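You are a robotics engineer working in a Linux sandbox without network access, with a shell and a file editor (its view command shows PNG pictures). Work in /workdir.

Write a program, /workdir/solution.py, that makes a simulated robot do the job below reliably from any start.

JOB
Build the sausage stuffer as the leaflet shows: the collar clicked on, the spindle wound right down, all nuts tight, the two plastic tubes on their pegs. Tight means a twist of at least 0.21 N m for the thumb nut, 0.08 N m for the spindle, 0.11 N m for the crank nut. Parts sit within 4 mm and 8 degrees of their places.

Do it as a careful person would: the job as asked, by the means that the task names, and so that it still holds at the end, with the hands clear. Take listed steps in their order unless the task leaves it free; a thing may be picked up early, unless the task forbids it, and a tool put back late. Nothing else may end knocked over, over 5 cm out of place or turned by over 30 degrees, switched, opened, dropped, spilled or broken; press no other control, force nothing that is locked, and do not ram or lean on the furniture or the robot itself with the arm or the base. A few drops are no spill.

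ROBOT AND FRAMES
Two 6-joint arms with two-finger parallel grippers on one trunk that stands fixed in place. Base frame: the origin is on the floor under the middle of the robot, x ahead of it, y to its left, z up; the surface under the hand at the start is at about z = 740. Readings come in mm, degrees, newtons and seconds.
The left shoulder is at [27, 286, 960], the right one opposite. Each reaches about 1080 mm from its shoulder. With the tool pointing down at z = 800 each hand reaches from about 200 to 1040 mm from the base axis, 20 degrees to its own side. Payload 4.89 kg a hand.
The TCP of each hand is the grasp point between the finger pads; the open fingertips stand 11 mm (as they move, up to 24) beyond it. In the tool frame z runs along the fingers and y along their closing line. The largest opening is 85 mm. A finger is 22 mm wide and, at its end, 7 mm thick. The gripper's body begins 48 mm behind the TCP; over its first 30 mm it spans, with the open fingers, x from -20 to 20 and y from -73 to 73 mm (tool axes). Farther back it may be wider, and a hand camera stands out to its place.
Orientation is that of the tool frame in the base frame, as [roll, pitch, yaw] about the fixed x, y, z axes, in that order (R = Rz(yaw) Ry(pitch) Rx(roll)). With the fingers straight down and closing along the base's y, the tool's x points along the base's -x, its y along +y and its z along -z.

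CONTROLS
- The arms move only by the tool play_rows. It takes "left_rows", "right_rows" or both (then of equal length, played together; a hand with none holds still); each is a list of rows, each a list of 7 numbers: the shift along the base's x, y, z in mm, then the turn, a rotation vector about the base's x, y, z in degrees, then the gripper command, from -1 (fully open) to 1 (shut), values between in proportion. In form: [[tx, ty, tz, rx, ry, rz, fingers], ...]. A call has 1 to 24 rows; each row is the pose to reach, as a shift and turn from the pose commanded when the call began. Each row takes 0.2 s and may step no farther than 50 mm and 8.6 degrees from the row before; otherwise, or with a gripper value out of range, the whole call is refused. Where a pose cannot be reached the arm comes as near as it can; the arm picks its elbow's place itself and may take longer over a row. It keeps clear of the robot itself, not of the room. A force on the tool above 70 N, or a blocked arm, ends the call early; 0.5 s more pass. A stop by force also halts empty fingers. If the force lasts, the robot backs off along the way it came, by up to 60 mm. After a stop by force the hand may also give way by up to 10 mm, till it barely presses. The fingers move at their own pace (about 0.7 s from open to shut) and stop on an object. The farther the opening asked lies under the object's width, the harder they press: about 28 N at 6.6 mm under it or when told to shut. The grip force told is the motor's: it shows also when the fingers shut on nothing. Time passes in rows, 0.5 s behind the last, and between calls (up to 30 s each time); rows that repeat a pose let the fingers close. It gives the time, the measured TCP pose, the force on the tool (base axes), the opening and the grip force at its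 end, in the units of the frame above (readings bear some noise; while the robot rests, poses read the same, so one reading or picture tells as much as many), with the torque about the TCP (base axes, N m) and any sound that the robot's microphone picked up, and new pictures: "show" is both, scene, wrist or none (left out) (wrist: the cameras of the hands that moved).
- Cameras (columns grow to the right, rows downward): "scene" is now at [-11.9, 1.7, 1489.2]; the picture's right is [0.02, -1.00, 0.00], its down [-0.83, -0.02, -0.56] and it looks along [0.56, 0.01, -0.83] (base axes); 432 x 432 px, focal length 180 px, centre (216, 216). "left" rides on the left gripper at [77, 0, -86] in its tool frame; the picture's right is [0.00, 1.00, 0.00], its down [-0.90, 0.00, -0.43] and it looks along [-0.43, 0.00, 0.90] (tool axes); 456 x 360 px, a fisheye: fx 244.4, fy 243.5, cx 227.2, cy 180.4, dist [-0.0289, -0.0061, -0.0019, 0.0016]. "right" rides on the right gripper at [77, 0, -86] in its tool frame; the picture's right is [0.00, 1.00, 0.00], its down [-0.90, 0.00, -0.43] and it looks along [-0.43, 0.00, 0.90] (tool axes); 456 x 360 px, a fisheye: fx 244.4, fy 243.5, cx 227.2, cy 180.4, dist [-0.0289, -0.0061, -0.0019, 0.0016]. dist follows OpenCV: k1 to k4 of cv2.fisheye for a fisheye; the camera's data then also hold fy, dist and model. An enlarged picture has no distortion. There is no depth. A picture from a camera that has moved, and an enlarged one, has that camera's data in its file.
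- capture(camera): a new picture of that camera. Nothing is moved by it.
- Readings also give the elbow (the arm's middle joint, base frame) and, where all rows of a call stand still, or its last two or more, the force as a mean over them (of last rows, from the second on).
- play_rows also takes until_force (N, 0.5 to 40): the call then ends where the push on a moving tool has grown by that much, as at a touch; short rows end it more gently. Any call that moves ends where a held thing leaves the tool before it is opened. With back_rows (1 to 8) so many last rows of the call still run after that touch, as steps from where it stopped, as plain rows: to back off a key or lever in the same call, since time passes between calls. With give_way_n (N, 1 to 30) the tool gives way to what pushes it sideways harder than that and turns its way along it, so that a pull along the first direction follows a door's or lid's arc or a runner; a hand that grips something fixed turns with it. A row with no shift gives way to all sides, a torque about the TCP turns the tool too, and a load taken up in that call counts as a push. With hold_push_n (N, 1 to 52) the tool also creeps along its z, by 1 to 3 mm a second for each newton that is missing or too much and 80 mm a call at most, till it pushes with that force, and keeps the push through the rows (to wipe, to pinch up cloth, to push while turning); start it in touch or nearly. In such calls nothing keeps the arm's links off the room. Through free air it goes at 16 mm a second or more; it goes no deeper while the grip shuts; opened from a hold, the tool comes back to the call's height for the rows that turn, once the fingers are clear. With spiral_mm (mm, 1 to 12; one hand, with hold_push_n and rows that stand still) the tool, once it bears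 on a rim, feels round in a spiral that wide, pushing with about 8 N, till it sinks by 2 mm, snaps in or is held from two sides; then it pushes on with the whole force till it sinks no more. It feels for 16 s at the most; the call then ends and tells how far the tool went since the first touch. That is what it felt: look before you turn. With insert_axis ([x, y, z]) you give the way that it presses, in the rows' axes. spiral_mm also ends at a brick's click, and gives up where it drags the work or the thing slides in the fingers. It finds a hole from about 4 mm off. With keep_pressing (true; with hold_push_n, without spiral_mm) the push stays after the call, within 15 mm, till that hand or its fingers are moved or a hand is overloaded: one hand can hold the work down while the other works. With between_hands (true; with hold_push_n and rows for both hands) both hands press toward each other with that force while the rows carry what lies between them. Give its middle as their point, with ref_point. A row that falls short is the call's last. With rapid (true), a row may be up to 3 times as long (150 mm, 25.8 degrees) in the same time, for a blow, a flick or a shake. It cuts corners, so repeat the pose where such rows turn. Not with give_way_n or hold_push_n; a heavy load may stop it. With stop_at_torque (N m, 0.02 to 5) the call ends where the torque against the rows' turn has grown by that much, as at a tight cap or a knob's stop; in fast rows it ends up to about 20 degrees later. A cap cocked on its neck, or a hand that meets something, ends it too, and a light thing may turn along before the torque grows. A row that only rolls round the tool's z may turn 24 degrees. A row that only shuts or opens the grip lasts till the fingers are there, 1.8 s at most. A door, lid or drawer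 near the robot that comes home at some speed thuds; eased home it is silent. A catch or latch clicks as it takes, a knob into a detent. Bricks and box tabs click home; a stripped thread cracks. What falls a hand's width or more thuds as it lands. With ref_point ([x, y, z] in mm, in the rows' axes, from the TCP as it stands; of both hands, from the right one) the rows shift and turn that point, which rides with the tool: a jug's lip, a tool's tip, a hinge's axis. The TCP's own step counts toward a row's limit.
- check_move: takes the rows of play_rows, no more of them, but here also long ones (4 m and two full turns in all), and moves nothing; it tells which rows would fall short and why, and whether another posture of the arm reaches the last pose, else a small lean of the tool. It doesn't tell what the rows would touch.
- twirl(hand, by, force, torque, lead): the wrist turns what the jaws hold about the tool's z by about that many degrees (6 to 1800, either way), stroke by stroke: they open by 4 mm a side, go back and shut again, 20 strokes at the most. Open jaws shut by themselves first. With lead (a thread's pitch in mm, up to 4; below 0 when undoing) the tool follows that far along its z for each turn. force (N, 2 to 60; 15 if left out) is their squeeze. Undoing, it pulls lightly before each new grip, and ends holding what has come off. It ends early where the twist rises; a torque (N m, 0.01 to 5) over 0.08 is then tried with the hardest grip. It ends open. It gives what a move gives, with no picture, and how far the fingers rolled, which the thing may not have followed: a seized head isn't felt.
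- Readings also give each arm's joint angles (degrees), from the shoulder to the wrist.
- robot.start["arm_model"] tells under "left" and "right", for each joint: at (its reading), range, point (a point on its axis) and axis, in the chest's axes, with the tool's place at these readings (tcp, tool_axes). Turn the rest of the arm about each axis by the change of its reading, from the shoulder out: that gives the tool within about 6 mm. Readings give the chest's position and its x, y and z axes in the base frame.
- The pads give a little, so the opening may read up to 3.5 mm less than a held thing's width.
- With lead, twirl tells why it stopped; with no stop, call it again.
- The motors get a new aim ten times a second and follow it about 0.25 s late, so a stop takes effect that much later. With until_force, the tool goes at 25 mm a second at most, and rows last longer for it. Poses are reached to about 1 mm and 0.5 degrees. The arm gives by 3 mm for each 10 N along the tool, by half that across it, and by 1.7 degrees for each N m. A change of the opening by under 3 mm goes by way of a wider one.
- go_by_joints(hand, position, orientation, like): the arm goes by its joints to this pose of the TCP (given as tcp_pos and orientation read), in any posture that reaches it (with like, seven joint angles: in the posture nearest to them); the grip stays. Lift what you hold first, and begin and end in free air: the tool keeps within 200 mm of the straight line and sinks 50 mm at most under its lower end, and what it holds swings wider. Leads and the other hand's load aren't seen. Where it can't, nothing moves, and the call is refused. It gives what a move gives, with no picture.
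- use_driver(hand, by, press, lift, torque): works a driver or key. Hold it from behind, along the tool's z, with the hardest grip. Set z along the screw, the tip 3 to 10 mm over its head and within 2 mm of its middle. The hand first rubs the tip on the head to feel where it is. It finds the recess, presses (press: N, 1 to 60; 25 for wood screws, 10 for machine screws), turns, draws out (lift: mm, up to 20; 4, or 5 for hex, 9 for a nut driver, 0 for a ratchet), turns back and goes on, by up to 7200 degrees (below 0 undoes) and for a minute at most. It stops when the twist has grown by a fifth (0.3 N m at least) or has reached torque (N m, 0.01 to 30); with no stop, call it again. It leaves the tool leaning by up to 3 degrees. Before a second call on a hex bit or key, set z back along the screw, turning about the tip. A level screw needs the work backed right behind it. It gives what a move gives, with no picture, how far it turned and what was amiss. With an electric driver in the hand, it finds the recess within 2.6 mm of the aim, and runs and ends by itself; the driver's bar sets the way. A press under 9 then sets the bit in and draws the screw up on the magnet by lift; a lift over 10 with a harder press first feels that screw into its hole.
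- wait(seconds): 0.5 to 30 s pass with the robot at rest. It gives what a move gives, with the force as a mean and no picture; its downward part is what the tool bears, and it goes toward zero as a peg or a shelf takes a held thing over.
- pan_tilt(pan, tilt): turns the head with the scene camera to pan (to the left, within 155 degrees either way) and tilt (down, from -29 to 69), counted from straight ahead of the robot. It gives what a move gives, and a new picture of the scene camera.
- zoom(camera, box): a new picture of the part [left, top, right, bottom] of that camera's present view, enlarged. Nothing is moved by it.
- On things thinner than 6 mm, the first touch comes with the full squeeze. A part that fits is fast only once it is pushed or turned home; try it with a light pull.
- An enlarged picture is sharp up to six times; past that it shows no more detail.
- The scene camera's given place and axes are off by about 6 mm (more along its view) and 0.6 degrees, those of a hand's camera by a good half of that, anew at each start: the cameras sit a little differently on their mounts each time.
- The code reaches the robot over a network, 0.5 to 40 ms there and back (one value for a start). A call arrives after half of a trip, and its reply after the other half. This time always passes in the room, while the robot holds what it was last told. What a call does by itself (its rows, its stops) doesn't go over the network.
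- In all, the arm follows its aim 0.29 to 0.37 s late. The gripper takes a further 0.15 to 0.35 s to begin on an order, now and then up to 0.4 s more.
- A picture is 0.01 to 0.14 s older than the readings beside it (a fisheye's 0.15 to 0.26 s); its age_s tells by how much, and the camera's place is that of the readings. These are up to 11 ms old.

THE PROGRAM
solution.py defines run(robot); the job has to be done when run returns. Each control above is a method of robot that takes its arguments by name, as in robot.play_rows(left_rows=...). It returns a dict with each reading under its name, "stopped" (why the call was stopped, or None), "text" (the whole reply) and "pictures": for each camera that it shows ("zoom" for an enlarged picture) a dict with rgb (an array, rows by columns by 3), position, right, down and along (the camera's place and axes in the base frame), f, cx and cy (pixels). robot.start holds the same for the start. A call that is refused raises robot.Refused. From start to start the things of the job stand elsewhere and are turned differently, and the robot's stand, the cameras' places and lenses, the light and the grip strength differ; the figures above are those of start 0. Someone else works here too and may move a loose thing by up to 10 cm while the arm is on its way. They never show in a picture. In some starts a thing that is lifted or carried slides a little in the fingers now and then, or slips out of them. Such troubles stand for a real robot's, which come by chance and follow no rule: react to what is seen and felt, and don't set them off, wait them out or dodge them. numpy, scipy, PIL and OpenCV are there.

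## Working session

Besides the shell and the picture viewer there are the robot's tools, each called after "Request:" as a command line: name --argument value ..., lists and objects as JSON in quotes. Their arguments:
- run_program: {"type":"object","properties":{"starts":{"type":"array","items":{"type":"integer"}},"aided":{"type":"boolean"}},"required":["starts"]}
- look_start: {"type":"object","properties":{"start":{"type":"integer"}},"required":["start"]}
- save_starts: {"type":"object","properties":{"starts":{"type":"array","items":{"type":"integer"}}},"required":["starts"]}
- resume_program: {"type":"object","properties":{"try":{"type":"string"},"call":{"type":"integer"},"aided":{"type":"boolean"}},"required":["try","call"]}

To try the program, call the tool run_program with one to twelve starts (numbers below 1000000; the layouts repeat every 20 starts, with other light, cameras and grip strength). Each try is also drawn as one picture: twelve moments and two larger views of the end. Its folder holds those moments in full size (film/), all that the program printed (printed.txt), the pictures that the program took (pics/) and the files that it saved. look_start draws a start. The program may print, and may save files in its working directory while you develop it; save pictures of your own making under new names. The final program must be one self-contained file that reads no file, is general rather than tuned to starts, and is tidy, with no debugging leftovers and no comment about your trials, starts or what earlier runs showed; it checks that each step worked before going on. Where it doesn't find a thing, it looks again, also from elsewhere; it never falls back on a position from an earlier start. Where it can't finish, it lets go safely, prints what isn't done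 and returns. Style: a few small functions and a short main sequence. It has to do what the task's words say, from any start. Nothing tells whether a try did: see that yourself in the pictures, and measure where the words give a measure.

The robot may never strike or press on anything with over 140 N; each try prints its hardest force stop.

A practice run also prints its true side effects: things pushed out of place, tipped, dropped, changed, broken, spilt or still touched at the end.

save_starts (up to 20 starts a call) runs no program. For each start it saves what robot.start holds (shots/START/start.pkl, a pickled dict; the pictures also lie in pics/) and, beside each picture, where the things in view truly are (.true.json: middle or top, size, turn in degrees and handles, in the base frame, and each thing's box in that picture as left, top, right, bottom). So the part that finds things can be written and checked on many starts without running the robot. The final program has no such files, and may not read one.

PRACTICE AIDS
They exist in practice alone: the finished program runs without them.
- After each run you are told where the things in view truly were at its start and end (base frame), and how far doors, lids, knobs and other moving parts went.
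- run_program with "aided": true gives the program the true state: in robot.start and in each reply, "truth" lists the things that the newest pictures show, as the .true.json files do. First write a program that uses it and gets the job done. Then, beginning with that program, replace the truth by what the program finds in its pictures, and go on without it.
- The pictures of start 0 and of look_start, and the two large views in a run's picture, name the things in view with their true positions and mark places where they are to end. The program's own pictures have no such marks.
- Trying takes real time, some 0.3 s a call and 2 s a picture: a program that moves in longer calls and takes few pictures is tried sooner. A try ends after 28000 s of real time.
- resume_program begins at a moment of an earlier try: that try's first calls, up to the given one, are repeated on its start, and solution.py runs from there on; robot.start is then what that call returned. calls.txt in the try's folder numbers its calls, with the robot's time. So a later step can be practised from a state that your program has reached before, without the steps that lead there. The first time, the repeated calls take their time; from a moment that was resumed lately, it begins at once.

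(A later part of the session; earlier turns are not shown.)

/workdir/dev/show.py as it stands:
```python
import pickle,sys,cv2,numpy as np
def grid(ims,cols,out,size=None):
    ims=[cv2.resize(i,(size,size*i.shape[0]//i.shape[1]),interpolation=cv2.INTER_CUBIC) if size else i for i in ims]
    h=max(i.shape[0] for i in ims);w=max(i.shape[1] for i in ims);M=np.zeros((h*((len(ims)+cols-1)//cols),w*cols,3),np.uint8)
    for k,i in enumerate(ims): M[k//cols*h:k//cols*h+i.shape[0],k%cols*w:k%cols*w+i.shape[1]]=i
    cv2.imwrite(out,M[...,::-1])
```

```bash
cd /workdir && cat ov.sh dev/log.py; W=170 ./ov.sh 030_start432 1 1,70
```

```text
#!/bin/bash
# ov.sh RUN K [n] : compact log of step K
awk -v k="===== $2 " 'index($0,k){p=1;print;next} /=====/{p=0} p' runs/$1/log.txt | grep -vE "fit#.* (fitted|check_load)" | sed -E "s/left_mean force.*right_mean force: \[[^]]*\]//; s/stopped in row ([0-9]+) \([a-z]+ hand\): //; s/the force on the tool changed by as much as was asked.*/touch/; s/\{'until_force': 4.0\}/uf/; s/ +/ /g; s/\[ /[/g" | cut -c1-${W:-170} | grep -E "${G:-.}" | sed -n "${3:-1,60}p"
import pickle,time,sys,re,os
np.set_printoptions(precision=1,suppress=True,linewidth=200)
LOG=[]; FITS=[]; STATE={'t':0,'n':0,'bench':None,'f':None}
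def log(*a):
    if STATE['f'] is None: STATE['f']=open('log.txt','w')
    print(f"{STATE['n']:4d} {STATE['t']:6.1f}",*a,file=STATE['f'],flush=True)
KNOWN=re.compile(r'^(t|(left|right)_(tcp_pos|orientation|wrist_force|torque|opening|grip_force|joint angles|elbow)|chest \w+|head pan, tilt|stopped|truth):.*$',re.M)
class Spy:
    def __init__(s,r): s.r=r; s.start=r.start; s.Refused=r.Refused
    def __getattr__(s,name):
        def call(**kw):
            rep=getattr(s.r,name)(**kw); STATE['n']+=1; STATE['t']=rep.get('t',STATE['t'])
            if name=='twirl' and 'fingers rolled' not in rep:
                log('KEYS',list(rep)); rep['fingers rolled']=float(re.search(r'fingers rolled: (\S+)',rep['text'])[1])
            if name=='check_move':
                if 'short' in rep['text']: log('    check',rep['text'][:110])
            elif name not in('zoom','capture'):
                h=kw.get('hand') or ('left' if 'left_rows' in kw else 'right'); rows=kw.get(h+'_rows')
                opt={k:(np.round(v,2).tolist() if not isinstance(v,str) else v) for k,v in kw.items() if not k.endswith('_rows') and k!='hand'}
                extra=' '.join(l for l in KNOWN.sub('',rep['text']).split('\n') if l.strip() and 'joints allow' not in l)
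                log('   ',name if name!='play_rows' else f'{len(rows)}r {np.array(rows[-1][:6])}',h[0],opt or '','->',np.array(rep[h+'_tcp_pos']),'F',np.array(rep[h+'_wrist_force']),'w',rep[h+'_opening'],rep[h+'_grip_force'],('STOP '+str(rep['stopped'])) if rep['stopped'] else '',extra[:400])
            return rep
        return call
def model_name(m):
    return next((k for k,v in globals().items() if v is m),'?')
def jpg(a): return cv2.imencode('.jpg',a[...,::-1],[1,93])[1].tobytes()
_fit=fit
def fit(model,pose,views,others=(),*a,**k):
    p,s=_fit(model,pose,views,others,*a,**k); caller=sys._getframe(1).f_code.co_name
    d=step_to(pose,p)
    if 'axes' in k: d=np.r_[d[:3]@k['axes'],d[3:]@k['axes']]
    log(f'fit#{len(FITS)}',caller,model_name(model),'sup %.2f'%s,'moved',d,'at',p[:3,3],'tilt %.1f'%angle(p[:3,2],UP))
    FITS.append(dict(model=model_name(model),start=pose,pose=p,support=s,caller=caller,others=[(model_name(m),q) for m,q in others],args=a,kw=k,views=[keep(v) for v in views]))
    return p,s
VIEWS={}
WIDTHS={}; _gripper=gripper
def gripper(w): m=_gripper(w); WIDTHS[id(m)]=w; return m
def keep(v):
    if not hasattr(v,'key'):
        v.key=len(VIEWS); VIEWS[v.key]=dict(picture={**v.picture,'rgb':jpg(v.rgb)},screens=[(WIDTHS[id(m)],q) for m,q in v.screens[:1]])
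    VIEWS[v.key].update(pose=v.pose,f=v.f); return v.key
def dump(): pickle.dump((FITS,VIEWS),open('fits.pkl','wb'))
_View_init=View.__init__
def snapshot(b):
    return dict(table=b.table,poses=[t.pose for t in (b.base,b.leaflet,b.boards[1],b.boards[-1])],parts=[(p.pose,p.placed) for p in b.parts],hands={s:(h.error,h.white) for s,h in b.hands.items()})
def restore(b,s):
    b.table=s['table']; b.unsure=[]
    for t,p in zip((b.base,b.leaflet,b.boards[1],b.boards[-1]),s['poses']): t.pose=p
    for t,(p,d) in zip(b.parts,s['parts']): t.pose,t.placed=p,d
    for k,(e,w) in s['hands'].items(): b.hands[k].error,b.hands[k].white=e,w
def traced(f):
    def g(*a,**k):
        names=[x.name for x in a if isinstance(x,Thing)]; c=time.process_time()
        log('>',f.__name__,*names)
        try: return f(*a,**k)
        except Trouble as e:
            if not getattr(e,'told',0): log('TROUBLE',f.__name__,e); e.told=1
            raise
    return g
for _n in TRACE if 'TRACE' in globals() else ('bed_down','locate','approach','take','hover','feed','click','screw','put','set_aside','recover','check_host','finish','draw_out'):
    if _n in globals(): globals()[_n]=traced(globals()[_n])
_install=install; SNAPS={}
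_approach=approach
def approach(bench,part,places):
    r=_approach(bench,part,places); T=part.pose@r[1].pose
    log('grip cost %.1f lean %.0f open %.0f back %d room %.0f'%(r[1].cost,angle(T[:3,2],-UP),r[1].opening,r[2],12/np.exp(crowding(bench.terrain(part),T,r[1].opening,r[1].width)/3)),r[0].name); return r
_hover=hover
def hover(bench,hand,places):
    r=_hover(bench,hand,places); log('place',r.pose[:3,3],'final' if r.final else 'ASIDE %.0f'%r.cost,'lean %.0f'%angle(hand.pose[:3,2],-UP),'misfit %.1f %.1f'%r.misfit(held_pose(hand))); return r
_feed=feed
def feed(hand,place):
    r=_feed(hand,place); log('fed to %.1f'%place.height(held_pose(hand))); return r
_find=Bench.find
def find(self,part,rests,views,clues,middle,reach):
    _find(self,part,rests,views,clues,middle,reach)
    if not any(m is CLUTTER for m,_ in self.unsure): log('SEARCH',part.name,middle,reach,'->',apply(part.pose,part.model.middle),'tilt %.0f'%angle(part.pose[:3,2],UP))
Bench.find=find
_coloured=coloured
def coloured(*a):
    r=_coloured(*a)
    if not r: log('NOT COLOURED')
    return r
ATTEMPTS=OPT.get('attempts',ATTEMPTS)
class Enough(BaseException): pass
def install(bench,part):
    k=bench.parts.index(part)
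    if k<OPT.get('first',0) or k in OPT.get('skip',()): return True
    if k not in SNAPS: SNAPS[k]=dict(n=STATE['n']+OPT.get('call',0),state=snapshot(bench),start={k:v for k,v in STATE['start'].items() if k!='truth'})
    if k>OPT.get('last',99): raise Enough
    t,c=STATE['t'],time.process_time(); log('=====',k,part.name)
    try: r=_install(bench,part)
    except Exception:
        import traceback; log('CRASH',traceback.format_exc()); raise
    if part.pose is not None:
        e=inv(seats(bench,part)[0].pose)@part.pose
        log('done' if r else 'FAILED',part.name,e[:3,3],'tilt %.1f'%angle(e[:3,2],UP),'%.0fs cpu %.0f'%(STATE['t']-t,time.process_time()-c))
    return r or OPT.get('goon',False)
_prepare=prepare
def prepare(bench):
    STATE['bench']=bench
    if 'state' in OPT: restore(bench,OPT['state'])
    else: _prepare(bench)
    log('prepared cpu %.0f rss %d'%(time.process_time(),__import__('resource').getrusage(0).ru_maxrss//1024))
_run=run
def run(robot):
    import traceback
    spy=Spy(robot); spy.start=dict(robot.start)
    if 'state' in OPT:
        spy.start.update(arm_model=OPT['arm_model'],pictures={})
        for n in ('left','right'):
            T=shift(*spy.start[n+'_tcp_pos'])@turn('xyz',*spy.start[n+'_orientation'])@OPT['mount'][n]
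            spy.start['pictures'][n]={**OPT['lens'][n],'rgb':np.zeros((360,456,3),np.uint8),'position':T[:3,3],'right':T[:3,0],'down':T[:3,1],'along':T[:3,2]}
    STATE['start']={**spy.start,'pictures':{n:{k:v for k,v in p.items() if k!='rgb'} for n,p in spy.start['pictures'].items()}}
    try: _run(spy)
    except Enough: pass
    except Exception as e:
        tb=traceback.extract_tb(e.__traceback__)
        print('CRASH',repr(e)[:300],[(f.name,f.lineno) for f in tb][-6:]); log('CRASH',traceback.format_exc())
    dump(); pickle.dump(SNAPS,open('snaps.pkl','wb'))
    print('t %.0f cpu %.0f rss %d'%(STATE['t'],time.process_time(),__import__('resource').getrusage(0).ru_maxrss//1024))
 98 214.6 ===== 1 steel tube
 98 214.6 > locate steel tube
 100 221.7 19r [-97.2 130.8 -52.9 0.2 0.2 97.5] l -> [402.2 92.2 927.1] F [0.2 0. 0.4] w 39.8 0.0 
 103 226.1 18r [26.7 29.2 -0.6 -0. 0.2 -90.1] l -> [428.6 122.9 925.7] F [0. -0.7 0.6] w 39.8 0.1 
 104 226.1 fit#45 measure STEEL_TUBE sup 0.59 moved [0.6 0.2 -1.4 -0.1 0.7 0.1] at [472.4 91.7 764.5] tilt 89.1
 104 226.1 fit#46 measure STEEL_TUBE sup 0.59 moved [0. 0. -0. 0.1 -0. 0. ] at [472.4 91.7 764.5] tilt 89.1
 104 226.1 fit#47 measure STEEL_TUBE sup 0.36 moved [0.2 -0.1 -0.2 0. 0.3 -0.1] at [475.6 91.5 764.2] tilt 88.8
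 104 226.1 fit#48 measure STEEL_TUBE sup 0.38 moved [0.3 -0. -0.2 0.8 -0. 0.1] at [469.6 91.8 764.3] tilt 89.1
 104 226.1 > take steel tube
 104 226.1 > approach steel tube
 106 231.7 17r [-5.3 -28.8 -107.7 17.7 17.8 82.4] l -> [423.9 93.2 817.9] F [0.2 0.8 -0.2] w 34.1 0.2 
 106 231.7 grip cost 2.0 lean 1 open 34 back 35 room 12 left
 107 231.7 fit#49 take STEEL_TUBE sup 0.80 moved [-0.1 0. -0. -0. -0.2 -0. ] at [472.2 91.7 764.5] tilt 89.3
 107 231.7 fit#50 take STEEL_TUBE sup 0.59 moved [-0.1 0. 0. 0.3 -0.1 -0. ] at [472.3 91.7 764.5] tilt 89.1
 108 234.7 10r [-1.3 0.9 -34.9 0.3 -0.1 -0.1] l uf -> [420.9 94.6 784.3] F [0.3 -0.1 -1. ] w 34.1 0.1 
 109 236.4 2r [0. 0. 0. 0. 0. 0.] l -> [421. 94.5 784.4] F [1. 0.3 -0.7] w 20.1 30.4 
 109 236.4 > put
 109 236.4 > hover
 109 236.4 > draw_out
 110 238.0 4r [0. 0. 30. 0. 0. 0.] l -> [422.5 93.7 814.3] F [0.8 1.2 0.5] w 20.1 30.2 
 112 244.0 24r [182.1 -118.4 142.9 -3.5 19.4 -146.3] l -> [603.1 -24.2 956.1] F [-0.3 0.6 -0.8] w 20.1 30.1 
 113 246.1 7r [6.7 -5.8 -139.1 -0.1 2. -7.6] l -> [610. -28.2 814.7] F [0.5 -0.7 -0.7] w 20.1 29.4 
 113 246.1 > check_host
 116 253.2 5r [-4.6 -5. -21.7 0.2 -1.3 -0.1] l uf -> [607. -34.4 794.9] F [-0.4 1. -0.6] w 20.1 29.8 
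 117 254.1 1r [-1.6 1.4 -2.2 0. 0. 0. ] l uf -> [605.3 -33.1 792.8] F [0.1 -0.6 -0.5] w 20.1 30.0 
 117 254.1 place [530. -58. 773.7] final lean 15 misfit 0.1 0.4
 117 254.1 > feed
 118 255.9 6r [-8.2 -3.3 0. 0. 0. 0. ] l uf -> [600.2 -34.7 793.6] F [1.1 1. -0.4] w 20.1 30.1 STOP touch
 119 273.2 2r [0. 0. 0. 0. 0. 0.] l {'hold_push_n': 9, 'insert_axis': [-0.93, -0.37, -0.0], 'spiral_mm': 4} -> [600.2 -37.3 792.6] F [8.7 2.2 -1.2] w 19.7 28.5 the left t
 120 274.4 2r [-2.7 -1.1 0. 0. 0. 0. ] l uf -> [600.2 -37.2 793. ] F [2.5 0.6 0.1] w 19.7 28.9 STOP touch
 121 291.7 2r [0. 0. 0. 0. 0. 0.] l {'hold_push_n': 9, 'insert_axis': [-0.93, -0.37, -0.0], 'spiral_mm': 4} -> [599.6 -37. 797.8] F [8.8 0.8 0.2] w 19.7 28.4 the left too
 122 292.8 2r [-2.2 -0.9 0. 0. 0. 0. ] l uf -> [599.2 -36.6 798.1] F [12.5 1.4 0.1] w 19.7 28.6 
 123 293.9 4r [-14.1 -5.7 0. 0. 0. 0. ] l uf -> [598.7 -36.6 797.6] F [1.3 -0.2 -0.2] w 19.7 29.0 STOP touch
 124 311.2 2r [0. 0. 0. 0. 0. 0.] l {'hold_push_n': 9, 'insert_axis': [-0.93, -0.37, -0.0], 'spiral_mm': 4} -> [597.9 -35.6 797.3] F [6.7 4.5 -0.9] w 19.7 28.8 the left t
 125 312.2 3r [-13.3 -5.4 0. 0. 0. 0. ] l uf -> [598. -36.1 797. ] F [2.2 0.3 1.3] w 19.7 29.4 STOP touch
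 126 329.6 2r [0. 0. 0. 0. 0. 0.] l {'hold_push_n': 9, 'insert_axis': [-0.93, -0.37, -0.0], 'spiral_mm': 4} -> [597.5 -35.6 797.7] F [8.7 2.3 0.8] w 19.7 28.8 the left to
 127 330.6 3r [-13. -5.2 0. 0. 0. 0. ] l uf -> [597.5 -35.4 797.4] F [2.5 1. 0.6] w 19.7 28.9 STOP touch
 128 347.9 2r [0. 0. 0. 0. 0. 0.] l {'hold_push_n': 9, 'insert_axis': [-0.93, -0.37, -0.0], 'spiral_mm': 4} -> [597.3 -35.2 798. ] F [8.3 1.3 0.3] w 19.7 29.0 the left to
 129 349.0 2r [12.2 4.9 0. 0. 0. 0. ] l -> [607.2 -31. 796. ] F [0. -1.1 -1.2] w 19.7 29.6 
 129 349.0 TROUBLE feed it does not go in
 129 349.0 > recover
 130 350.1 2r [0. 0. 0. 0. 0. 0.] r -> [399.2 -519.9 1089.1] F [0.1 0.8 -0.6] w 85.1 0.0 
 130 350.1 > put
 130 350.1 > hover
 130 350.1 > draw_out
 131 351.7 4r [0. 0. 30. 0. 0. 0.] l -> [606.8 -31.7 826.1] F [-0.5 -0.7 -0.2] w 19.7 29.2 
 133 353.6 6r [5. 1.1 -7.1 -1.8 -1.1 0. ] l -> [612. -30.4 818.9] F [0.7 -0.4 -0.6] w 19.7 29.1 
 133 353.6 > check_host
 136 360.8 6r [-6.4 -3. -25.7 -1.4 3.4 1.1] l uf -> [605.9 -33.2 793.9] F [-0.9 0.6 0.7] w 19.7 29.0 
 137 361.6 1r [-0.2 -0.2 -0.9 0. 0. 0. ] l uf -> [605.8 -33.4 792.5] F [-0.9 0.3 -1.1] w 19.7 29.4 
 138 362.5 1r [-0.2 -0. 0.6 0. 0. 0. ] l uf -> [604.7 -33.3 793.5] F [-0.4 -0.5 -1.2] w 19.7 29.1 
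 138 362.5 place [530. -58. 773.7] final lean 15 misfit 0.5 0.1
 138 362.5 > feed
 139 364.5 6r [-7.6 -3.1 0. 0. 0. 0. ] l uf -> [599.8 -35.7 794. ] F [1.7 -0.2 -0.6] w 19.7 28.5 STOP touch
 140 381.8 2r [0. 0. 0. 0. 0. 0.] l {'hold_push_n': 9, 'insert_axis': [-0.93, -0.37, -0.0], 'spiral_mm': 4} -> [598.8 -34.9 794.3] F [8.6 2. 0.9] w 19.7 28.5 the left too
 141 383.1 2r [-2.1 -0.8 0. 0. 0. 0. ] l uf -> [599. -35. 794.2] F [1.5 1. -1.4] w 19.7 28.7 STOP touch
 142 400.4 2r [0. 0. 0. 0. 0. 0.] l {'hold_push_n': 9, 'insert_axis': [-0.93, -0.37, -0.0], 'spiral_mm': 4} -> [598.1 -33.7 794.4] F [8.3 3.2 0. ] w 19.7 28.4 the left to
 143 401.7 2r [-1.9 -0.8 0. 0. 0. 0. ] l uf -> [598.3 -33.8 794.3] F [1.9 1. -0.5] w 19.7 28.4 STOP touch
 144 419.0 2r [0. 0. 0. 0. 0. 0.] l {'hold_push_n': 9, 'insert_axis': [-0.93, -0.37, -0.0], 'spiral_mm': 4} -> [597.9 -33.2 794. ] F [8.1 2.2 -0.4] w 19.7 28.9 the left t
 145 420.1 2r [11.1 4.5 0. 0. 0. 0. ] l -> [606.7 -29.7 793.3] F [-0.4 0.3 -1.1] w 19.7 29.0 
 145 420.1 TROUBLE feed it does not go in
 145 420.1 > recover
 146 421.2 2r [0. 0. 0. 0. 0. 0.] r -> [399.2 -519.9 1089.1] F [0. -0.6 0.9] w 85.1 0.0 
 146 421.2 > put
 146 421.2 > hover
 146 421.2 > draw_out
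 147 422.8 4r [0. 0. 30. 0. 0. 0.] l -> [605.5 -28.7 823.7] F [-0.5 -0.1 0.6] w 19.7 28.9 
 149 428.6 24r [8.7 120.3 19. -2. -22.8 142.5] l -> [614.9 91.1 843. ] F [0.3 0.3 -0.5] w 19.7 28.6 
 150 430.5 6r [-3.2 12.5 -18.8 -2.5 -1.7 14.4] l -> [611.1 104.1 824. ] F [0. -0.2 -0.3] w 19.7 29.2 
 152 433.1 7r [0.7 -0. -33.9 0. 0. 0. ] l uf -> [612.2 103.2 790.2] F [-0.2 0.4 -0.7] w 19.7 28.5 
```

```bash
cd /workdir && W=200 ./ov.sh 030_start432 0 1,70; cat dev/tools.py | head -80; ls runs/030_start432 runs/030_start432/film | head -40
```

```text
 58 97.2 ===== 0 barrel
 58 97.2 > locate barrel
 60 129.0 21r [-111.5 -297.4 -60.4 16.9 12.9 103.7] r -> [399.1 -520. 1089.1] F [-0.5 -1. 0.2] w 85.1 0.1 
 62 133.4 18r [181.1 -415. -118.9 2.7 -21.6 16.1] l -> [580.4 104.9 969.6] F [-0.8 0.1 0.2] w 85.2 0.1 
 65 137.7 17r [29.8 48.3 2. 0. -0.4 -90.1] l -> [609.5 153.7 972.3] F [-1.1 -0.3 -1.3] w 85.2 0.2 
 66 137.7 fit#23 measure BARREL sup 0.59 moved [1.8 0.2 0.9 -1.3 -2. -1.2] at [634.2 114.4 747.6] tilt 0.1
 66 137.7 fit#24 measure BARREL sup 0.59 moved [-0. 0. 0. 0. 0. -1.2] at [634.2 114.4 747.6] tilt 0.1
 66 137.7 fit#25 measure BARREL sup 0.60 moved [0. -0. 2.9 -0. -0. -1.7] at [634.3 114.4 747.5] tilt 0.2
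 66 137.7 fit#26 measure BARREL sup 0.60 moved [0. -0. -3. -0. -0. -1.5] at [634.3 114.4 747.6] tilt 0.1
 66 137.7 > take barrel
 66 137.7 > approach barrel
 68 147.2 24r [-12.7 -15.6 -108.8 3.7 27.5 129.2] l -> [597.7 138.1 864.2] F [0.2 0. -1.3] w 17.8 0.1 
 68 147.2 grip cost 2.0 lean 0 open 18 back 35 room 12 left
 69 147.2 fit#27 take BARREL sup 0.75 moved [-0. -0. 0. 0.1 0. -0. ] at [634.3 114.4 747.6] tilt 0.1
 69 147.2 fit#28 take BARREL sup 0.61 moved [0. -0. -0. 0.1 0. -0.1] at [634.3 114.4 747.5] tilt 0.1
 70 150.2 10r [-0.7 -0.1 -35.6 0.3 -0.1 -0.1] l uf -> [596.9 138.2 827.4] F [-0.4 -0.2 0.5] w 17.8 0.0 
 71 151.7 2r [0. 0. 0. 0. 0. 0.] l -> [596.9 138.2 827.5] F [0. 1.4 -0.1] w 4.1 35.6 
 71 151.7 > put
 71 151.7 > hover
 71 151.7 > draw_out
 72 153.2 4r [0. 0. 30. 0. 0. 0.] l -> [596.9 137.7 858. ] F [0.7 -0.3 -3.3] w 4.1 35.7 
 74 159.3 24r [-42.6 -170.1 161.7 -0.1 0.5 -129.3] l -> [554.7 -32.6 1019.2] F [0.9 -0.6 -3.3] w 4.1 36.1 
 75 162.7 13r [-35.8 -70.4 -129.9 -0.1 0.1 -54.4] l -> [520.2 -101.6 889.7] F [-0.1 -0.9 -2.7] w 4.1 35.8 
 75 162.7 > check_host
 76 162.7 fit#29 check_host BASE sup 0.44 moved [0.3 0.9 -0. 0. -0. -0.2] at [483.4 -75.9 739.2] tilt 0.0
 78 165.6 7r [-2.1 -0.6 -33.7 0.2 0.4 0.7] l uf -> [516.3 -102.9 856.8] F [0.3 -0.3 -2.7] w 4.1 36.1 
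 79 166.5 1r [1.5 0.1 -0.8 0. 0. 0. ] l uf -> [518.6 -103.3 855.3] F [-0.2 0.2 -3.8] w 4.1 36.2 
 80 167.4 1r [-0.8 0.5 0.7 0. 0. 0. ] l uf -> [517.3 -103.2 856.1] F [-0.6 -0.9 -2.2] w 4.1 36.3 
 81 168.3 1r [0.5 0.4 -0.1 0. 0. 0. ] l uf -> [517.6 -102. 856.2] F [0.3 -0.1 -3.8] w 4.1 35.4 
 82 169.2 1r [0.2 -0.8 -0.2 0. 0. 0. ] l uf -> [518.5 -102.3 856.1] F [-0.4 -0.4 -3.2] w 4.1 35.4 
 83 170.1 1r [-0.7 -0.5 -0.1 0. 0. 0. ] l uf -> [517.4 -103.5 856. ] F [-0.2 -0.4 -4.1] w 4.1 36.5 
 83 170.1 place [483. -76.8 755.3] final lean 1 misfit 0.9 0.3
 83 170.1 > feed
 84 172.2 7r [0. 0. -9. 0. 0. 0.] l uf -> [517.9 -103.4 847.5] F [0.5 1.1 -1.5] w 4.1 36.1 
 85 173.2 2r [0. 0. -8.2 0. 0. 0. ] l uf -> [517.7 -103.2 847.5] F [3.2 0.1 -1. ] w 4.1 36.0 STOP touch
 86 179.7 2r [0. 0. 0. 0. 0. 0.] l {'hold_push_n': 9, 'insert_axis': [-0.0, -0.0, -1.0], 'spiral_mm': 4} -> [522.6 -102.9 835.8] F [-0.5 0.1 -2.7] w 4.1 35.9 STOP it sank and bears again, or is held f
 87 180.9 5r [0. 0. -6.3 0. 0. 0. ] l uf -> [522.8 -103. 835.8] F [-0.8 -0.1 -2.6] w 4.1 36.2 STOP touch
 88 198.2 2r [0. 0. 0. 0. 0. 0.] l {'hold_push_n': 9, 'insert_axis': [-0.0, -0.0, -1.0], 'spiral_mm': 4} -> [525.1 -103.2 834.5] F [-5.3 2.9 4.5] w 4.1 36.2 the left tool went since the first touch: [
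 89 199.4 4r [0. 0. -5.7 0. 0. 0. ] l uf -> [525.2 -103.2 834.5] F [-1.6 2.3 -0.2] w 4.1 36.3 STOP touch
 89 199.4 fed to 3.5
 90 201.3 6r [0. 0. 0. 0. 0. 0.] l {'hold_push_n': 10, 'insert_axis': [-0.0, -0.0, -1.0]} -> [525.3 -103.3 834.4] F [-5.3 5.7 8.1] w 4.1 36.2 
 91 203.4 2r [0. 0. 0. 0. 0. 0.] l -> [524.6 -102.9 834.7] F [-1.4 0.2 0.8] w 11.2 0.3 
 92 204.7 3r [2.7 -1.2 34.9 0. 0. 0. ] l -> [528.8 -104.7 865.2] F [-0.6 0.5 0.5] w 10.7 0.1 
 92 204.7 > locate barrel
 94 210.0 22r [-73.9 30.4 114.5 -20.9 -15.3 118.7] l -> [456.4 -74.8 980.3] F [0.1 0.4 0.6] w 39.8 0.1 
 97 214.6 18r [43.6 37.7 -0.6 -0.1 -0.1 -89.8] l -> [498.9 -37.7 979.4] F [-0.1 -0.6 -0.3] w 39.8 0.0 
 98 214.6 fit#38 measure BARREL sup 0.65 moved [1.3 0.2 0.7 -0.1 -0.1 -0.2] at [484.3 -76.6 756. ] tilt 0.2
 98 214.6 fit#39 measure BARREL sup 0.64 moved [1.3 0.2 -3.3 -0.1 -0.1 -0.2] at [484.3 -76.6 756. ] tilt 0.2
 98 214.6 fit#40 measure BARREL sup 0.64 moved [1.3 0.2 -7.2 -0.1 -0.1 -2. ] at [484.3 -76.6 756. ] tilt 0.2
 98 214.6 fit#41 measure BARREL sup 0.65 moved [1.3 0.2 0.7 -0.1 -0.1 -0.2] at [484.3 -76.6 756. ] tilt 0.2
 98 214.6 fit#42 measure BARREL sup 0.63 moved [-0.2 -0.1 -0. -0. 0.1 0.5] at [484.2 -76.6 756. ] tilt 0.1
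 98 214.6 fit#43 measure BARREL sup 0.63 moved [-0.2 -0.1 3. -0. 0.1 0.5] at [484.2 -76.6 756. ] tilt 0.1
 98 214.6 fit#44 measure BARREL sup 0.63 moved [-0.1 -0.1 -3. -0. 0.1 0.4] at [484.2 -76.6 756. ] tilt 0.1
 98 214.6 done barrel [-1.1 -0.3 0.7] tilt 0.1 117s cpu 8
import pickle,sys,time,glob
sys.path.insert(0,'/workdir/dev')
from show import grid
np.set_printoptions(precision=2,suppress=True,linewidth=170)
def overlay(view,shapes,scale=2,others=(),col=(0,255,0),crop=None):
    im=cv2.resize(view.rgb,None,fx=scale,fy=scale,interpolation=cv2.INTER_CUBIC)
    allp=[]
    for m,p in shapes:
        pts,_=visible_contour(m,p,view,[s for s in [*shapes,*others] if s[1] is not p],most=3000)
        px=(view.project(apply(p,pts))+.5)*scale-.5; allp.append(px)
        for u,v in px: cv2.circle(im,(int(round(u*8)),int(round(v*8))),6,col,-1,cv2.LINE_AA,3)
    if crop and len(np.vstack(allp)):
        a=np.vstack(allp); c=(a.min(0)+a.max(0))/2; h=int((a.max(0)-a.min(0)).max()/2*crop)+4
        im=cv2.getRectSubPix(im,(2*h,2*h),(float(c[0]),float(c[1])))
    return im
def ortho(view,T,w,h,res=4,step=10):
    """picture of the plane z=0 of frame T; x to the right, y up; grid ticks"""
    xs=np.arange(w[0],w[1],1/res); ys=np.arange(h[1],h[0],-1/res); X,Y=np.meshgrid(xs,ys)
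    px=view.project(apply(T,np.stack([X,Y,0*X],-1))).astype(np.float32)
    im=cv2.remap(view.rgb,px,None,cv2.INTER_CUBIC).copy()
    for x in range(int(np.ceil(w[0]/step))*step,int(w[1]),step):
        u=int((x-w[0])*res); cv2.putText(im,str(x),(u-8,10),0,.33,(255,255,255),1,cv2.LINE_AA)
        for y in range(int(np.ceil(h[0]/step))*step,int(h[1]),step):
            v=int((h[1]-y)*res); cv2.drawMarker(im,(u,v),(0,255,255),cv2.MARKER_CROSS,3)
            cv2.putText(im,str(y),(0,v+3),0,.33,(255,255,255),1,cv2.LINE_AA)
    return im
def PP(T): return f"{T[:3,3]} rpy {Rotation.from_matrix(T[:3,:3]).as_euler('xyz',degrees=True)}"
from scipy.spatial import cKDTree
def shapefit(build,prm,groups,reaches=(3,2,1.2,.7,.5,.4),fixed=(),cams=None,focal=False,verbose=True):
    """groups: list of dict(pose,views,slack,others). cams: {name: correction} refined if given (view.hand, view.given)"""
    prm=dict(prm); keys=[k for k in prm if k not in fixed]; p0=dict(prm)
    for g in groups: g['start']=g['pose']
    names=list(cams) if cams else []; fs={n:0. for n in names}
    n=len(keys)+6*len(groups)+7*len(names)
    for reach in reaches:
      for it in range(2):
        m=build(**prm); ms=[build(**{**prm,k:prm[k]+.1}) for k in keys]
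        H=np.zeros((n,n)); b=np.zeros(n); W=[]
        for i,k in enumerate(keys): H[i,i]+=1/2**2; b[i]+=(p0[k]-prm[k])/2**2
        for gi,g in enumerate(groups):
            o=len(keys)+6*gi; S=np.diag(1/np.array(g.get('slack',FREE),float)**2); H[o:o+6,o:o+6]+=S; b[o:o+6]+=S@step_to(g['pose'],g['start'])
            T=g['pose']
            for v in g['views']:
                pts,tan=visible_contour(m,T,v,g.get('others',()),most=3000)
                if len(pts)<8: continue
                pts=apply(T,pts); tan=tan@T[:3,:3].T
                ac,gap,w=v.find_edges(pts,tan,reach); J=np.zeros((len(pts),n)); W.append(w)
                for i,mm in enumerate(ms):
                    q,qt=mm.contour(T,v.eye)
                    _,j=cKDTree(np.hstack([q,5*qt])).query(np.hstack([pts,5*tan])); d=q[j]-pts
                    mt=unit(qt[j]+tan); d=d-mt*(d*mt).sum(1,keepdims=True)
                    J[:,i]=np.clip((d*ac).sum(1)/.1,-2,2)*(norm(d,axis=1)<.4)
                J[:,o:o+6]=lever(pts,ac,T[:3,3])
                if cams:
                    c=len(keys)+6*len(groups)+7*names.index(v.hand)
                    J[:,c:c+6]=-lever(apply(inv(v.given),pts),ac@v.given[:3,:3],cams[v.hand][:3,3])
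                    if focal: J[:,c+6]=.01*(apply(inv(v.pose),pts)[:,:2]*(ac@v.pose[:3,:3])[:,:2]).sum(1)
                H+=J.T*w@J/reach**2; b+=J.T@(w*gap)/reach**2
        st=np.linalg.solve(H+1e-2*np.eye(n),b)
        for i,k in enumerate(keys): prm[k]+=st[i]
        for gi,g in enumerate(groups): g['pose']=nudged(g['pose'],st[len(keys)+6*gi:][:6])
        for ci,nm in enumerate(names):
            s=st[len(keys)+6*len(groups)+7*ci:][:7]; cams[nm]=nudged(cams[nm],s[:6]); fs[nm]+=s[6]
            for g in groups:
                for v in g['views']:
                    if v.hand==nm: v.pose=v.given@cams[nm]; v.f*=1+.01*s[6]
    if verbose:
        sd=np.sqrt(np.diag(np.linalg.inv(H+1e-2*np.eye(n))))
        print(' '.join(f'{k}={prm[k]:.2f}'+('?' if sd[i]>.15 else '') for i,k in enumerate(keys)),'support %.2f'%np.concatenate(W).mean())
        for g in groups: print('  ',PP(g['pose']))
        for nm in names: print('  ',nm,step_to(np.eye(4),cams[nm]),'f%%: %.2f'%fs[nm])
    return prm,build(**prm)
def mkview(p,cams=None):
    v=View(p,cams[p['hand']] if cams else np.zeros(7)); v.given=camera_pose(p); v.hand=p['hand']; v.tag=p.get('tag'); return v
def dataset(i):
    f=(glob.glob(f'/workdir/runs/01[45]_start{100+i}/data.pkl')+glob.glob(f'/workdir/runs/013_start{i}/data.pkl'))[0]
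    return pickle.load(open(f,'rb'))
def hview(p,error): return View(p,error,[(gripper(round(float(p['opening']))),p['tcp'])])
import functools
@functools.cache
runs/030_start432:
calls.txt
film
film.png
fits.pkl
log.txt
pics
printed.txt
snaps.pkl
solution.py

runs/030_start432/film:
00_0s.png
01_17s.png
02_70s.png
03_97s.png
04_150s.png
05_222s.png
06_292s.png
07_445s.png
08_581s.png
09_733s.png
10_1043s.png
11_1144s.png
```

```bash
cd /workdir && cat src/c_vision.py src/d_finding.py src/b_parts.py
```

```text
# ---------------------------------------------------------------- measuring in pictures

def camera_pose(picture):
    axes = np.column_stack([picture["right"], picture["down"], picture["along"]])
    return pose_of(picture["position"], Rotation.from_matrix(axes).as_matrix())


class View:
    """An undistorted picture with its camera. `screens` are shapes that may stand in its way."""

    def __init__(self, picture, error=np.zeros(7), screens=()):
        self.picture, self.rgb, self.screens = picture, picture["rgb"], list(screens)
        self.centre = np.array([picture["cx"], picture["cy"]]) - 0.25
        self.correct(error)
        smooth = cv2.GaussianBlur(np.log(self.rgb.astype(np.float32) + 50), (0, 0), 0.8)
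        self.slopes = [cv2.Sobel(smooth, cv2.CV_32F, *order, scale=1 / 8) for order in ((1, 0), (0, 1))]

    def correct(self, error):
        """Allows for the camera's error: a shift, a turn and a change of focal length in percent."""
        self.pose = camera_pose(self.picture) @ nudged(np.eye(4), error[:6])
        self.eye, self.f = self.pose[:3, 3], self.picture["f"] * (1 + error[6] / 100)

    def project(self, points):
        local = (points - self.eye) @ self.pose[:3, :3]
        return self.centre + self.f * local[..., :2] / np.maximum(local[..., 2:], 1)

    def frames(self, pixels):
        return ((pixels > 3) & (pixels < np.array(self.rgb.shape[1::-1]) - 4)).all(-1)

    def shows(self, points, shapes):
        """Which points lie in the picture and are hidden by none of the (model, pose) shapes."""
        seen = self.frames(self.project(points))
        for model, pose in [*shapes, *self.screens]:
            if seen.any():
                seen[seen] = ~model.hides(pose, points[seen], self.eye)
        return seen

    def covered(self, shapes):
        """Which pixels the shapes cover."""
        covered = np.zeros(self.rgb.shape[:2], bool)
        for solid, pose in ((solid, pose) for model, pose in shapes for solid in model.solids):
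            points = apply(pose @ solid.at, solid.skin)
            pixels = self.project(points)
            framed = self.frames(pixels)
            if framed.any():
                dots = np.zeros(covered.shape, np.uint8)
                dots[tuple(np.rint(pixels[framed, ::-1]).astype(int).T)] = 1
                grain = solid.spacing * self.f / np.median(norm(points[framed] - self.eye, axis=1))
                covered |= cv2.dilate(dots, np.ones((2 * int(0.7 * grain) + 3,) * 2, np.uint8)) > 0
        return covered

    def normals(self, points, tangents):
        along = unit(self.project(points + 0.1 * tangents) - self.project(points))
        return np.stack([-along[..., 1], along[..., 0]], -1)

    def edge_strength(self, pixels, normals):
        """How strongly the picture changes across, and not along, lines with these normals."""
        gx, gy = (cv2.remap(slope, pixels.astype(np.float32), None, cv2.INTER_LINEAR) for slope in self.slopes)
        nx, ny = normals[:, None, None, 0], normals[:, None, None, 1]
        return np.maximum(norm(gx * nx + gy * ny, axis=-1) - norm(gy * nx - gx * ny, axis=-1), 0)

    def find_edges(self, points, tangents, reach):
        """For each point: the way that moves it across its edge, the way to the edge found (mm), and its weight."""
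        pixels, normals = self.project(points), self.normals(points, tangents)
        local = (points - self.eye) @ self.pose[:3, :3]
        scale = local[:, 2] / self.f
        reach = max(reach / scale.mean(), 1.2)
        offsets = np.arange(-int(2.2 * reach) - 2, int(2.2 * reach) + 3)
        strength = self.edge_strength(pixels[:, None] + offsets[:, None] * normals[:, None], normals)
        before, here, after = strength[:, :-2], strength[:, 1:-1], strength[:, 2:]
        merit = np.where((here > before) & (here >= after), here ** 2 / (here ** 2 + EDGE ** 2), 0)
        best = np.arange(len(points)), (merit * np.exp(-0.5 * (offsets[1:-1] / reach) ** 2)).argmax(1)
        fraction = 0.5 * (before - after)[best] / np.minimum((before - 2 * here + after)[best], -1e-9)
        gap = offsets[1:-1][best[1]] + fraction.clip(-0.5, 0.5)
        across = at_height(normals, -(normals * local[:, :2]).sum(1) / local[:, 2]) @ self.pose[:3, :3].T
        return across, gap * scale, merit[best] / (1 + (gap / reach) ** 2) ** 2


EDGE = 0.014
FREE = np.array([30, 30, 30, 30, 30, 30.0])
LEVEL = np.array([30, 30, 30, 0.01, 0.01, 30.0])


def visible_contour(model, pose, view, others=(), most=600):
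    """The model's edge points that the view shows, in the model's own frame."""
    points, tangents = model.contour(pose, view.eye)
    chosen = np.flatnonzero(view.frames(view.project(points)))
    chosen = chosen[::len(chosen) // (2 * most) + 1]
    chosen = chosen[view.shows(points[chosen], [(model, pose), *others])]
    return apply(inv(pose), points[chosen]), tangents[chosen] @ pose[:3, :3]


def visible_contours(model, pose, views, others=()):
    contours = [(view, *visible_contour(model, pose, view, others)) for view in views]
    return [contour for contour in contours if len(contour[1]) > 8]


def lever(points, across, pivot):
    """How a small shift (mm) and turn about the pivot (degrees) move the points across their edges."""
    return np.hstack([across, np.radians(np.cross(points - pivot, across))])


def fit(model, pose, views, others=(), slack=FREE, reaches=(3, 1.5, 0.8, 0.4), axes=np.eye(3)):
    """Moves a model onto the edges in the views; `slack` is how far it may stray along and about `axes`.

    Returns its pose and the share of its edges that were found.
    """
    start, both = pose, np.kron(np.eye(2), axes)
    stiffness = both @ np.diag(1 / slack ** 2) @ both.T
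    for reach in reaches:
        contours, weights = visible_contours(model, pose, views, others), []
        for _ in range(3 if contours else 0):
            matrix, pull, weights = stiffness.copy(), stiffness @ step_to(pose, start), []
            for view, points, tangents in contours:
                points = apply(pose, points)
                across, gap, weight = view.find_edges(points, tangents @ pose[:3, :3].T, reach)
                rows = lever(points, across, pose[:3, 3])
                matrix += rows.T * weight @ rows / reach ** 2
                pull += rows.T @ (weight * gap) / reach ** 2
                weights += weight.tolist()
            pose = nudged(pose, np.linalg.solve(matrix + 0.02 * np.eye(6) / reach ** 2, pull))
    return pose, sum(weights) / max(len(weights), 70)


def calibrate(model, pose, views, slack=LEVEL):
    """Fits a thing's pose together with the error of the camera that took the views. Returns both."""
    start, error = pose, np.zeros(7)
    stiffness = 10 * np.diag(1 / np.r_[slack, 3, 3, 6, 0.4, 0.4, 0.4, 0.3] ** 2)
    for reach in (8, 5, 3, 2, 1, 0.7, 0.5):
        contours = visible_contours(model, pose, views)
        for _ in range(4):
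            matrix, pull = stiffness.copy(), stiffness @ np.r_[step_to(pose, start), -error]
            for view, points, tangents in contours:
                points = apply(pose, points)
                across, gap, weight = view.find_edges(points, tangents @ pose[:3, :3].T, reach)
                local, sideways = apply(inv(view.pose), points), across @ view.pose[:3, :3]
                rows = np.column_stack([lever(points, across, pose[:3, 3]), -lever(local, sideways, 0),
                                        (local * sideways)[:, :2].sum(1) / 100])
                matrix += rows.T * weight @ rows / reach ** 2
                pull += rows.T @ (weight * gap) / reach ** 2
            step = np.linalg.solve(matrix, pull)
            pose, error = nudged(pose, step[:6]), error + step[6:]
            for view in views:
                view.correct(error)
    return pose, error


# ---------------------------------------------------------------- finding things

MATERIALS = {  # mean and spread of brightness, redness and yellowness, against the table's white
    "white": ((-0.1, 0.02, 0.03), (0.28, 0.05, 0.06)), "wood": ((-0.4, 0.2, 0.32), (0.25, 0.05, 0.07)),
    "red": ((-0.85, 0.75, 0.1), (0.4, 0.25, 0.13)), "brass": ((-0.6, 0.3, 0.75), (0.5, 0.15, 0.2)),
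    "blue": ((-0.75, -0.3, -0.35), (0.35, 0.14, 0.14)), "black": ((-1.35, 0.1, 0.12), (0.38, 0.12, 0.15)),
    "steel": ((-0.45, 0.07, 0.09), (0.45, 0.1, 0.14))}
DIRECTIONS = 8


def edge_clues(view):
    """For each direction, how much each pixel looks like a sharp edge that runs that way."""
    (gx, gy), edges = view.slopes, []
    for way in np.arange(DIRECTIONS) * np.pi / DIRECTIONS:
        nx, ny = np.float32([np.cos(way), np.sin(way)])
        across, along = (np.sqrt(cv2.transform(slope * slope, np.ones((1, 3))))
                         for slope in (gx * nx + gy * ny, gy * nx - gx * ny))
        strength = np.maximum(across - along, 0)
        sharp = np.maximum(strength - 0.9 * cv2.GaussianBlur(strength, (0, 0), 2), 0) ** 2
        edges.append(cv2.GaussianBlur(sharp / (sharp + SHARP ** 2), (0, 0), 0.9))
    return 4 * (np.array(edges) - 0.5 * np.mean(edges, 0) - 0.12)


def colour_clues(rgb, white, bare):
    """For each material, how much more each pixel looks like it than like its surroundings."""
    def tones(picture):
        r, g, b = np.log((picture + np.float32(8)) / np.float32(white + 8)).transpose(2, 0, 1)
        return (r + g + b) / 3, r - g, g - b

    def likeness(mean, spread):
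        return (1 + sum(((t - m) / s) ** 2 for t, m, s in zip(tone, mean, spread)) / 8) ** -5 / np.prod(spread)

    tone = tones(cv2.GaussianBlur(rgb, (0, 0), 0.7))
    around = cv2.resize(cv2.medianBlur(cv2.resize(rgb, None, fx=0.2, fy=0.2), 21), rgb.shape[1::-1])
    odds = {name: likeness(*material) for name, material in MATERIALS.items()}
    odds["steel"] = 0.7 * odds["steel"] + 0.25 * odds["white"] + 0.05 * odds["wood"]
    usual = (0.4 * likeness(tones(around), (0.25, 0.05, 0.06)) + 0.5 * np.where(bare, odds["white"], odds["wood"])
             + 0.04 * sum(odds.values()))
    return 0.5 * np.log(np.array(list(odds.values())) / usual).clip(-2, 2).astype("f")


SHARP = 0.007


class Clues:
    """What speaks for and against an edge of each direction, and for each material, in each pixel of a view."""

    def __init__(self, view, white, grounds=(), shapes=()):
        self.view = view
        self.maps = np.concatenate([edge_clues(view), colour_clues(view.rgb, white, ~view.covered(grounds))])
        self.maps[:, [0, -1]] = self.maps[:, :, [0, -1]] = 0
        self.explain([*view.screens, *shapes])
        for ground in grounds:
            self.explain_edges(*ground)

    def explain(self, shapes):
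        """Blanks what known things cover."""
        self.maps[:, self.view.covered(shapes)] = 0

    def explain_edges(self, model, pose):
        """Blanks the edges of a known thing on which others may stand."""
        points, tangents = visible_contour(model, pose, self.view, most=3000)
        points, tangents = apply(pose, points), tangents @ pose[:3, :3].T
        ends = np.rint(np.stack([self.view.project(points + way * tangents) for way in (-2, 2)], 1)).astype("i")
        directions = self.directions(points, tangents)
        for way, edges in enumerate(self.maps[:DIRECTIONS]):
            near = list(ends[(directions - way + 1) % DIRECTIONS < 3])
            edges[(cv2.polylines(np.zeros(edges.shape, np.uint8), near, False, 1, 3) > 0) & (edges > 0)] = 0

    def directions(self, points, tangents):
        normals = self.view.normals(points, tangents)
        return np.rint(np.arctan2(normals[:, 1], normals[:, 0]) / np.pi * DIRECTIONS).astype(int) % DIRECTIONS

    def rate(self, model, poses, count):
        """How well the model fits the picture at each of some poses that are much alike."""
        view, typical = self.view, poses[len(poses) // 2]
        sight = unit(apply(inv(typical), view.eye) - model.middle)
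        points, tangents, materials = sketch(model, tuple(np.rint(4 * sight)), count)
        directions = self.directions(apply(typical, points[:len(tangents)]), tangents @ typical[:3, :3].T)
        shares = np.bincount(directions)[directions] ** -0.6
        weights = np.r_[shares / shares.sum(), np.full(len(materials), 1 / len(materials))].astype("f")
        lens = np.array([[view.f, 0, view.centre[0] + 0.5], [0, view.f, view.centre[1] + 0.5], [0, 0, 1]])
        matrices = (lens @ inv(view.pose)[:3] @ poses).astype("f").transpose(1, 0, 2)
        u, v, depth = matrices @ at_height(points, 1).T.astype("f")
        height, width = self.maps.shape[1:]
        column, row = (u / depth).clip(0, width - 1).astype("i"), (v / depth).clip(0, height - 1).astype("i")
        return self.maps.take((np.r_[directions, materials] * height + row) * width + column) @ weights


@functools.cache
def sketch(model, sight, count):
    """Some edge points with their directions and some surface points with their materials, seen from one side."""
    sight = unit(np.array(sight))
    eye = model.middle + 500 * sight

    def spread_out(points):
        chosen = np.random.default_rng(0).permutation(len(points))[:600]
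        chosen = chosen[~model.hides(np.eye(4), points[chosen], eye)]
        cells = np.rint(np.cross(points[chosen], sight) / (1 + model.radius / 20))
        return chosen[np.sort(np.unique(cells, axis=0, return_index=True)[1])]

    points, tangents = model.contour(np.eye(4), eye)
    edge, skin = spread_out(points)[:count], spread_out(model.skin)[:count // 2]
    materials = [DIRECTIONS + list(MATERIALS).index(colour) for colour in model.colours[skin]]
    return np.vstack([points[edge], model.skin[skin]]), tangents[edge], materials


def rate(model, poses, clues, count=120):
    return sum(clue.rate(model, poses, count) for clue in clues) / len(clues)


def coloured(model, pose, views, others, white):
    """Whether the views show the model's colours where it would be; steel mirrors anything and doesn't count."""
    votes, dyed = [0], np.flatnonzero(model.colours != "steel")
    for view in views if len(dyed) else ():
        chosen = dyed[::len(dyed) // 600 + 1]
        chosen = chosen[view.shows(apply(pose, model.skin[chosen]), [(model, pose), *others])]
        columns, rows = np.rint(view.project(apply(pose, model.skin[chosen]))).astype(int).T
        materials = [list(MATERIALS).index(colour) for colour in model.colours[chosen]]
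        votes += list(colour_clues(view.rgb, white, True)[materials, rows, columns])
    return np.mean(votes) > -0.75


def resting(model, attitude):
    """The pose of a model in this attitude with its middle over the origin and its lowest point at its level."""
    return shift(*-apply(attitude, model.middle)[:2], -apply(attitude, model.skin)[:, 2].min()) @ attitude


def scan(model, attitudes, low, high, levels, clues, grain=4, count=8):
    """The best places between two corners for a model that stands on one of the levels in one of the attitudes."""
    found = []
    tiles = [np.array_split(np.arange(a, b, grain), int((b - a) / 170) + 1) for a, b in zip(low, high)]
    for attitude in attitudes:
        rest = resting(model, attitude)
        for xs, ys in itertools.product(*tiles):
            places = np.stack(np.meshgrid(xs, ys, levels), -1).reshape(-1, 3)
            poses = np.tile(rest, (len(places), 1, 1))
            poses[:, :3, 3] += places
            likely = np.sort(np.argsort(rate(model, poses, clues, 14))[-len(poses) // 25:])
            poses, places = poses[likely], places[likely]
            scores = rate(model, poses, clues)
            for _ in range(2):
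                best = scores.argmax()
                found.append((scores[best], poses[best].copy()))
                scores[np.abs(places - places[best]).max(1) < 17] = -9
    kept = []
    for _, pose in sorted(found, key=lambda entry: -entry[0]):
        if len(kept) < count and all(np.abs(apply(pose - other, model.skin[::50])).max() > 15 for other in kept):
            kept.append(pose)
    return kept


def climb(model, pose, clues, slack=np.array([3, 3, 3, 10, 10, 10])):
    """Improves a pose by trying ever smaller changes. Returns its score and the pose."""
    random = np.random.default_rng(0)
    slack = slack * np.repeat([1, min(1, 25 / model.radius)], 3)
    for size in (1, 1, 1, 0.7, 0.7, 0.5, 0.3, 0.2):
        steps = size * slack * random.normal(size=(201, 6))
        steps[100] = 0
        poses = np.tile(pose, (len(steps), 1, 1))
        poses[:, :3, :3] = Rotation.from_rotvec(steps[:, 3:], degrees=True).as_matrix() @ pose[:3, :3]
        poses[:, :3, 3] += steps[:, :3] + (pose - poses)[:, :3, :3] @ model.middle
        scores = rate(model, poses, clues)
        pose = poses[scores.argmax()]
    return scores.max(), pose


def best_guise(part, pose, views, others):
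    """Of the poses in which a part looks much the same, the one that lays its telling detail on the most edges."""
    def evidence(guise):
        contours = visible_contours(part.detail, guise, views, [(part.model, guise), *others])
        return sum((view.find_edges(apply(guise, points), tangents @ guise[:3, :3].T, 1)[2] - 0.3).sum()
                   for view, points, tangents in contours)

    return max((pose @ change for change in part.guises), key=evidence)


# ---------------------------------------------------------------- the things of the job

DECK = 16.0
ROD_Y = 74.0
SIDES = (1, -1)
SPOUTWARD = turn("y", -90)


def tube(colour, radius):
    return Model(Solid(colour, [(11.3, 0), (17.8, 0), (17.8, 2.8), (13.8, 2.8), (13.8, 22.8), (radius, 32.8),
                                (radius, 84.7), (radius - 1.5, 84.7), (radius - 1.5, 32.8), (11.3, 22)]))


def guide(side):
    return [(x, side * y) for x, y in ((-63.9, 22.2), (-63.9, 33.7), (-51.4, 33.7), (-51.4, 22.2), (-54.8, 22.2),
                                       (-54.8, 30.6), (-60.5, 30.6), (-60.5, 22.2))]


def board(rails, *holders):
    return Model(Solid("wood", oblong(320, 278.5, rounding=8), span=(0, 8), spacing=4), *holders,
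                 *(block("wood", length, 7, x, y + apart * side, 8, 16, spacing=3)
                   for length, x, y, apart in rails for side in SIDES))


BASE = Model(
    Solid("red", oblong(183, 195.1, rounding=14), span=(0.5, DECK), spacing=4),
    Solid("red", circle(51.05, first=-166.4, last=166.4) + circle(46, first=164.9, last=-164.9), span=(DECK, 32.2)),
    *(Solid("red", guide(side), span=(DECK, 36)) for side in SIDES),
    *(rod("red", (10.5, DECK), (10.5, 31.3), at=shift(-68, 73 * side)) for side in SIDES),
    *(rod("steel", (3.9, DECK), (3.9, 169.8), (3, 171.2), at=shift(0, ROD_Y * side)) for side in SIDES))
BARREL = Model(Solid("steel", [(0, 0), (45, 0), (45, 84.7), (43, 84.7), (43, 2.5), (0, 2.5)], spacing=3),
               sleeve("steel", 8.9, 10.2, 44, 71.2, at=shift(z=17.7) @ SPOUTWARD))
STEEL_TUBE, WHITE_TUBE, BLACK_TUBE = tube("steel", 10), tube("white", 7.4), tube("black", 5.05)
FORK = Model(Solid("black", [(-29.4, 0), (-14.9, 0), (-14.9, 34.2), (14.9, 34.2), (14.9, 0), (29.4, 0), (29.4, 57.6),
                             (-29.4, 57.6)], span=(-1.85, 1.85), at=turn("xyz", 90, 0, 90)))
PISTON = Model(rod("white", (40.9, 0), (40.9, 7.4), (33, 7.4), (33, 15), (7.85, 15), (7.85, 90.5), (6.9, 91.6)))
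SEAL = Model(sleeve("blue", 33.7, 41.2, 0, 7.8))
PLATE = Model(Solid("steel", [(9, 0), (38.6, 0), (38.6, 2.7), (13.85, 2.7), (13.85, 17.8), (9, 17.8)]))
COLLAR = Model(sleeve("black", 8.55, 13.3, 0, 13.6, spacing=1.5))
SPACER = Model(sleeve("steel", 4.75, 7.9, 0, 124.7))
BRIDGE = Model(Solid("red", oblong(29.8, 175.8), circle(9), *(circle(4.6, 0, ROD_Y * side) for side in SIDES),
                     span=(0, 11.7)),
               sleeve("brass", 7.9, 13.4, 1, 18.8))
WASHER = Model(sleeve("steel", 5.1, 10.5, 0, 2.9, spacing=1.2))
THUMB_NUT = Model(Solid("brass", [(4.75, 0), (7.6, 0), (7.6, 4.7), (14.7, 4.7), (14.7, 14.6), (4.75, 14.6)],
                        spacing=1.5))
SPINDLE = Model(rod("steel", (6.1, 0), (6.8, 3), (6.8, 62.1), (15, 62.1), (15, 74.3), (14.05, 75)),
                rod("steel", (2.8, 86.6), (2.8, 95.9), (2, 96.9), spacing=1.2))
SQUARE = Model(Solid("steel", oblong(9.6, 9.6), span=(75, 86.6), spacing=1))
CRANK = Model(Solid("red", circle(6.3, -7.5, 7, 86, 180) + circle(6.3, -7.5, -7, 180, 274)
                    + circle(7, 62.5, -2.3, -86, 0) + circle(7, 62.5, 2.3, 0, 86),
                    oblong(11.6, 11.6), span=(0, 11.5), spacing=1.5),
              rod("black", (6.3, 11.5), (8.4, 23.2), (9.2, 41.6), (8.4, 43.7), (7, 45.2), at=shift(60.2)))
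CRANK_NUT = Model(rod("black", (13, 0), (12.9, 13.6), (11.3, 15.8), spacing=1.5))
LEFT_BOARD = board([(92, -93.2, 73.8, 29.7), (73, 9.4, 73.8, 25.2)], block("wood", 7, 16, -118, -106, 8, 15),
                   *(block("wood", 9, 4, -49, -106 + 13.5 * side, 8, 12) for side in SIDES),
                   *(block("wood", 6, 12, 21 + 5.5 * side, y, 8, 20) for y in (-64, -108) for side in SIDES))
RIGHT_BOARD = board([(30, -19.8, 76.7, 27.5), (41, 50.8, 34.2, 44.9), (34, -23.5, -65.1, 25)],
                    *(rod("wood", (9.5, 8), (9.5, 24), at=shift(125.1, y)) for y in (-35.4, -105.2)),
                    *(rod("wood", (3.5, 8), (3.5, 24), at=shift(125.3, 76.7 + 27.5 * side)) for side in SIDES),
                    sleeve("wood", 7.6, 13, 8, 32.8, at=shift(45.5, -105.5)))
LEAFLET = Model(Solid("white", oblong(424, 304, 0, 152), span=(-2, 0), at=turn("xyz", 60, 0, -90), spacing=6))
```

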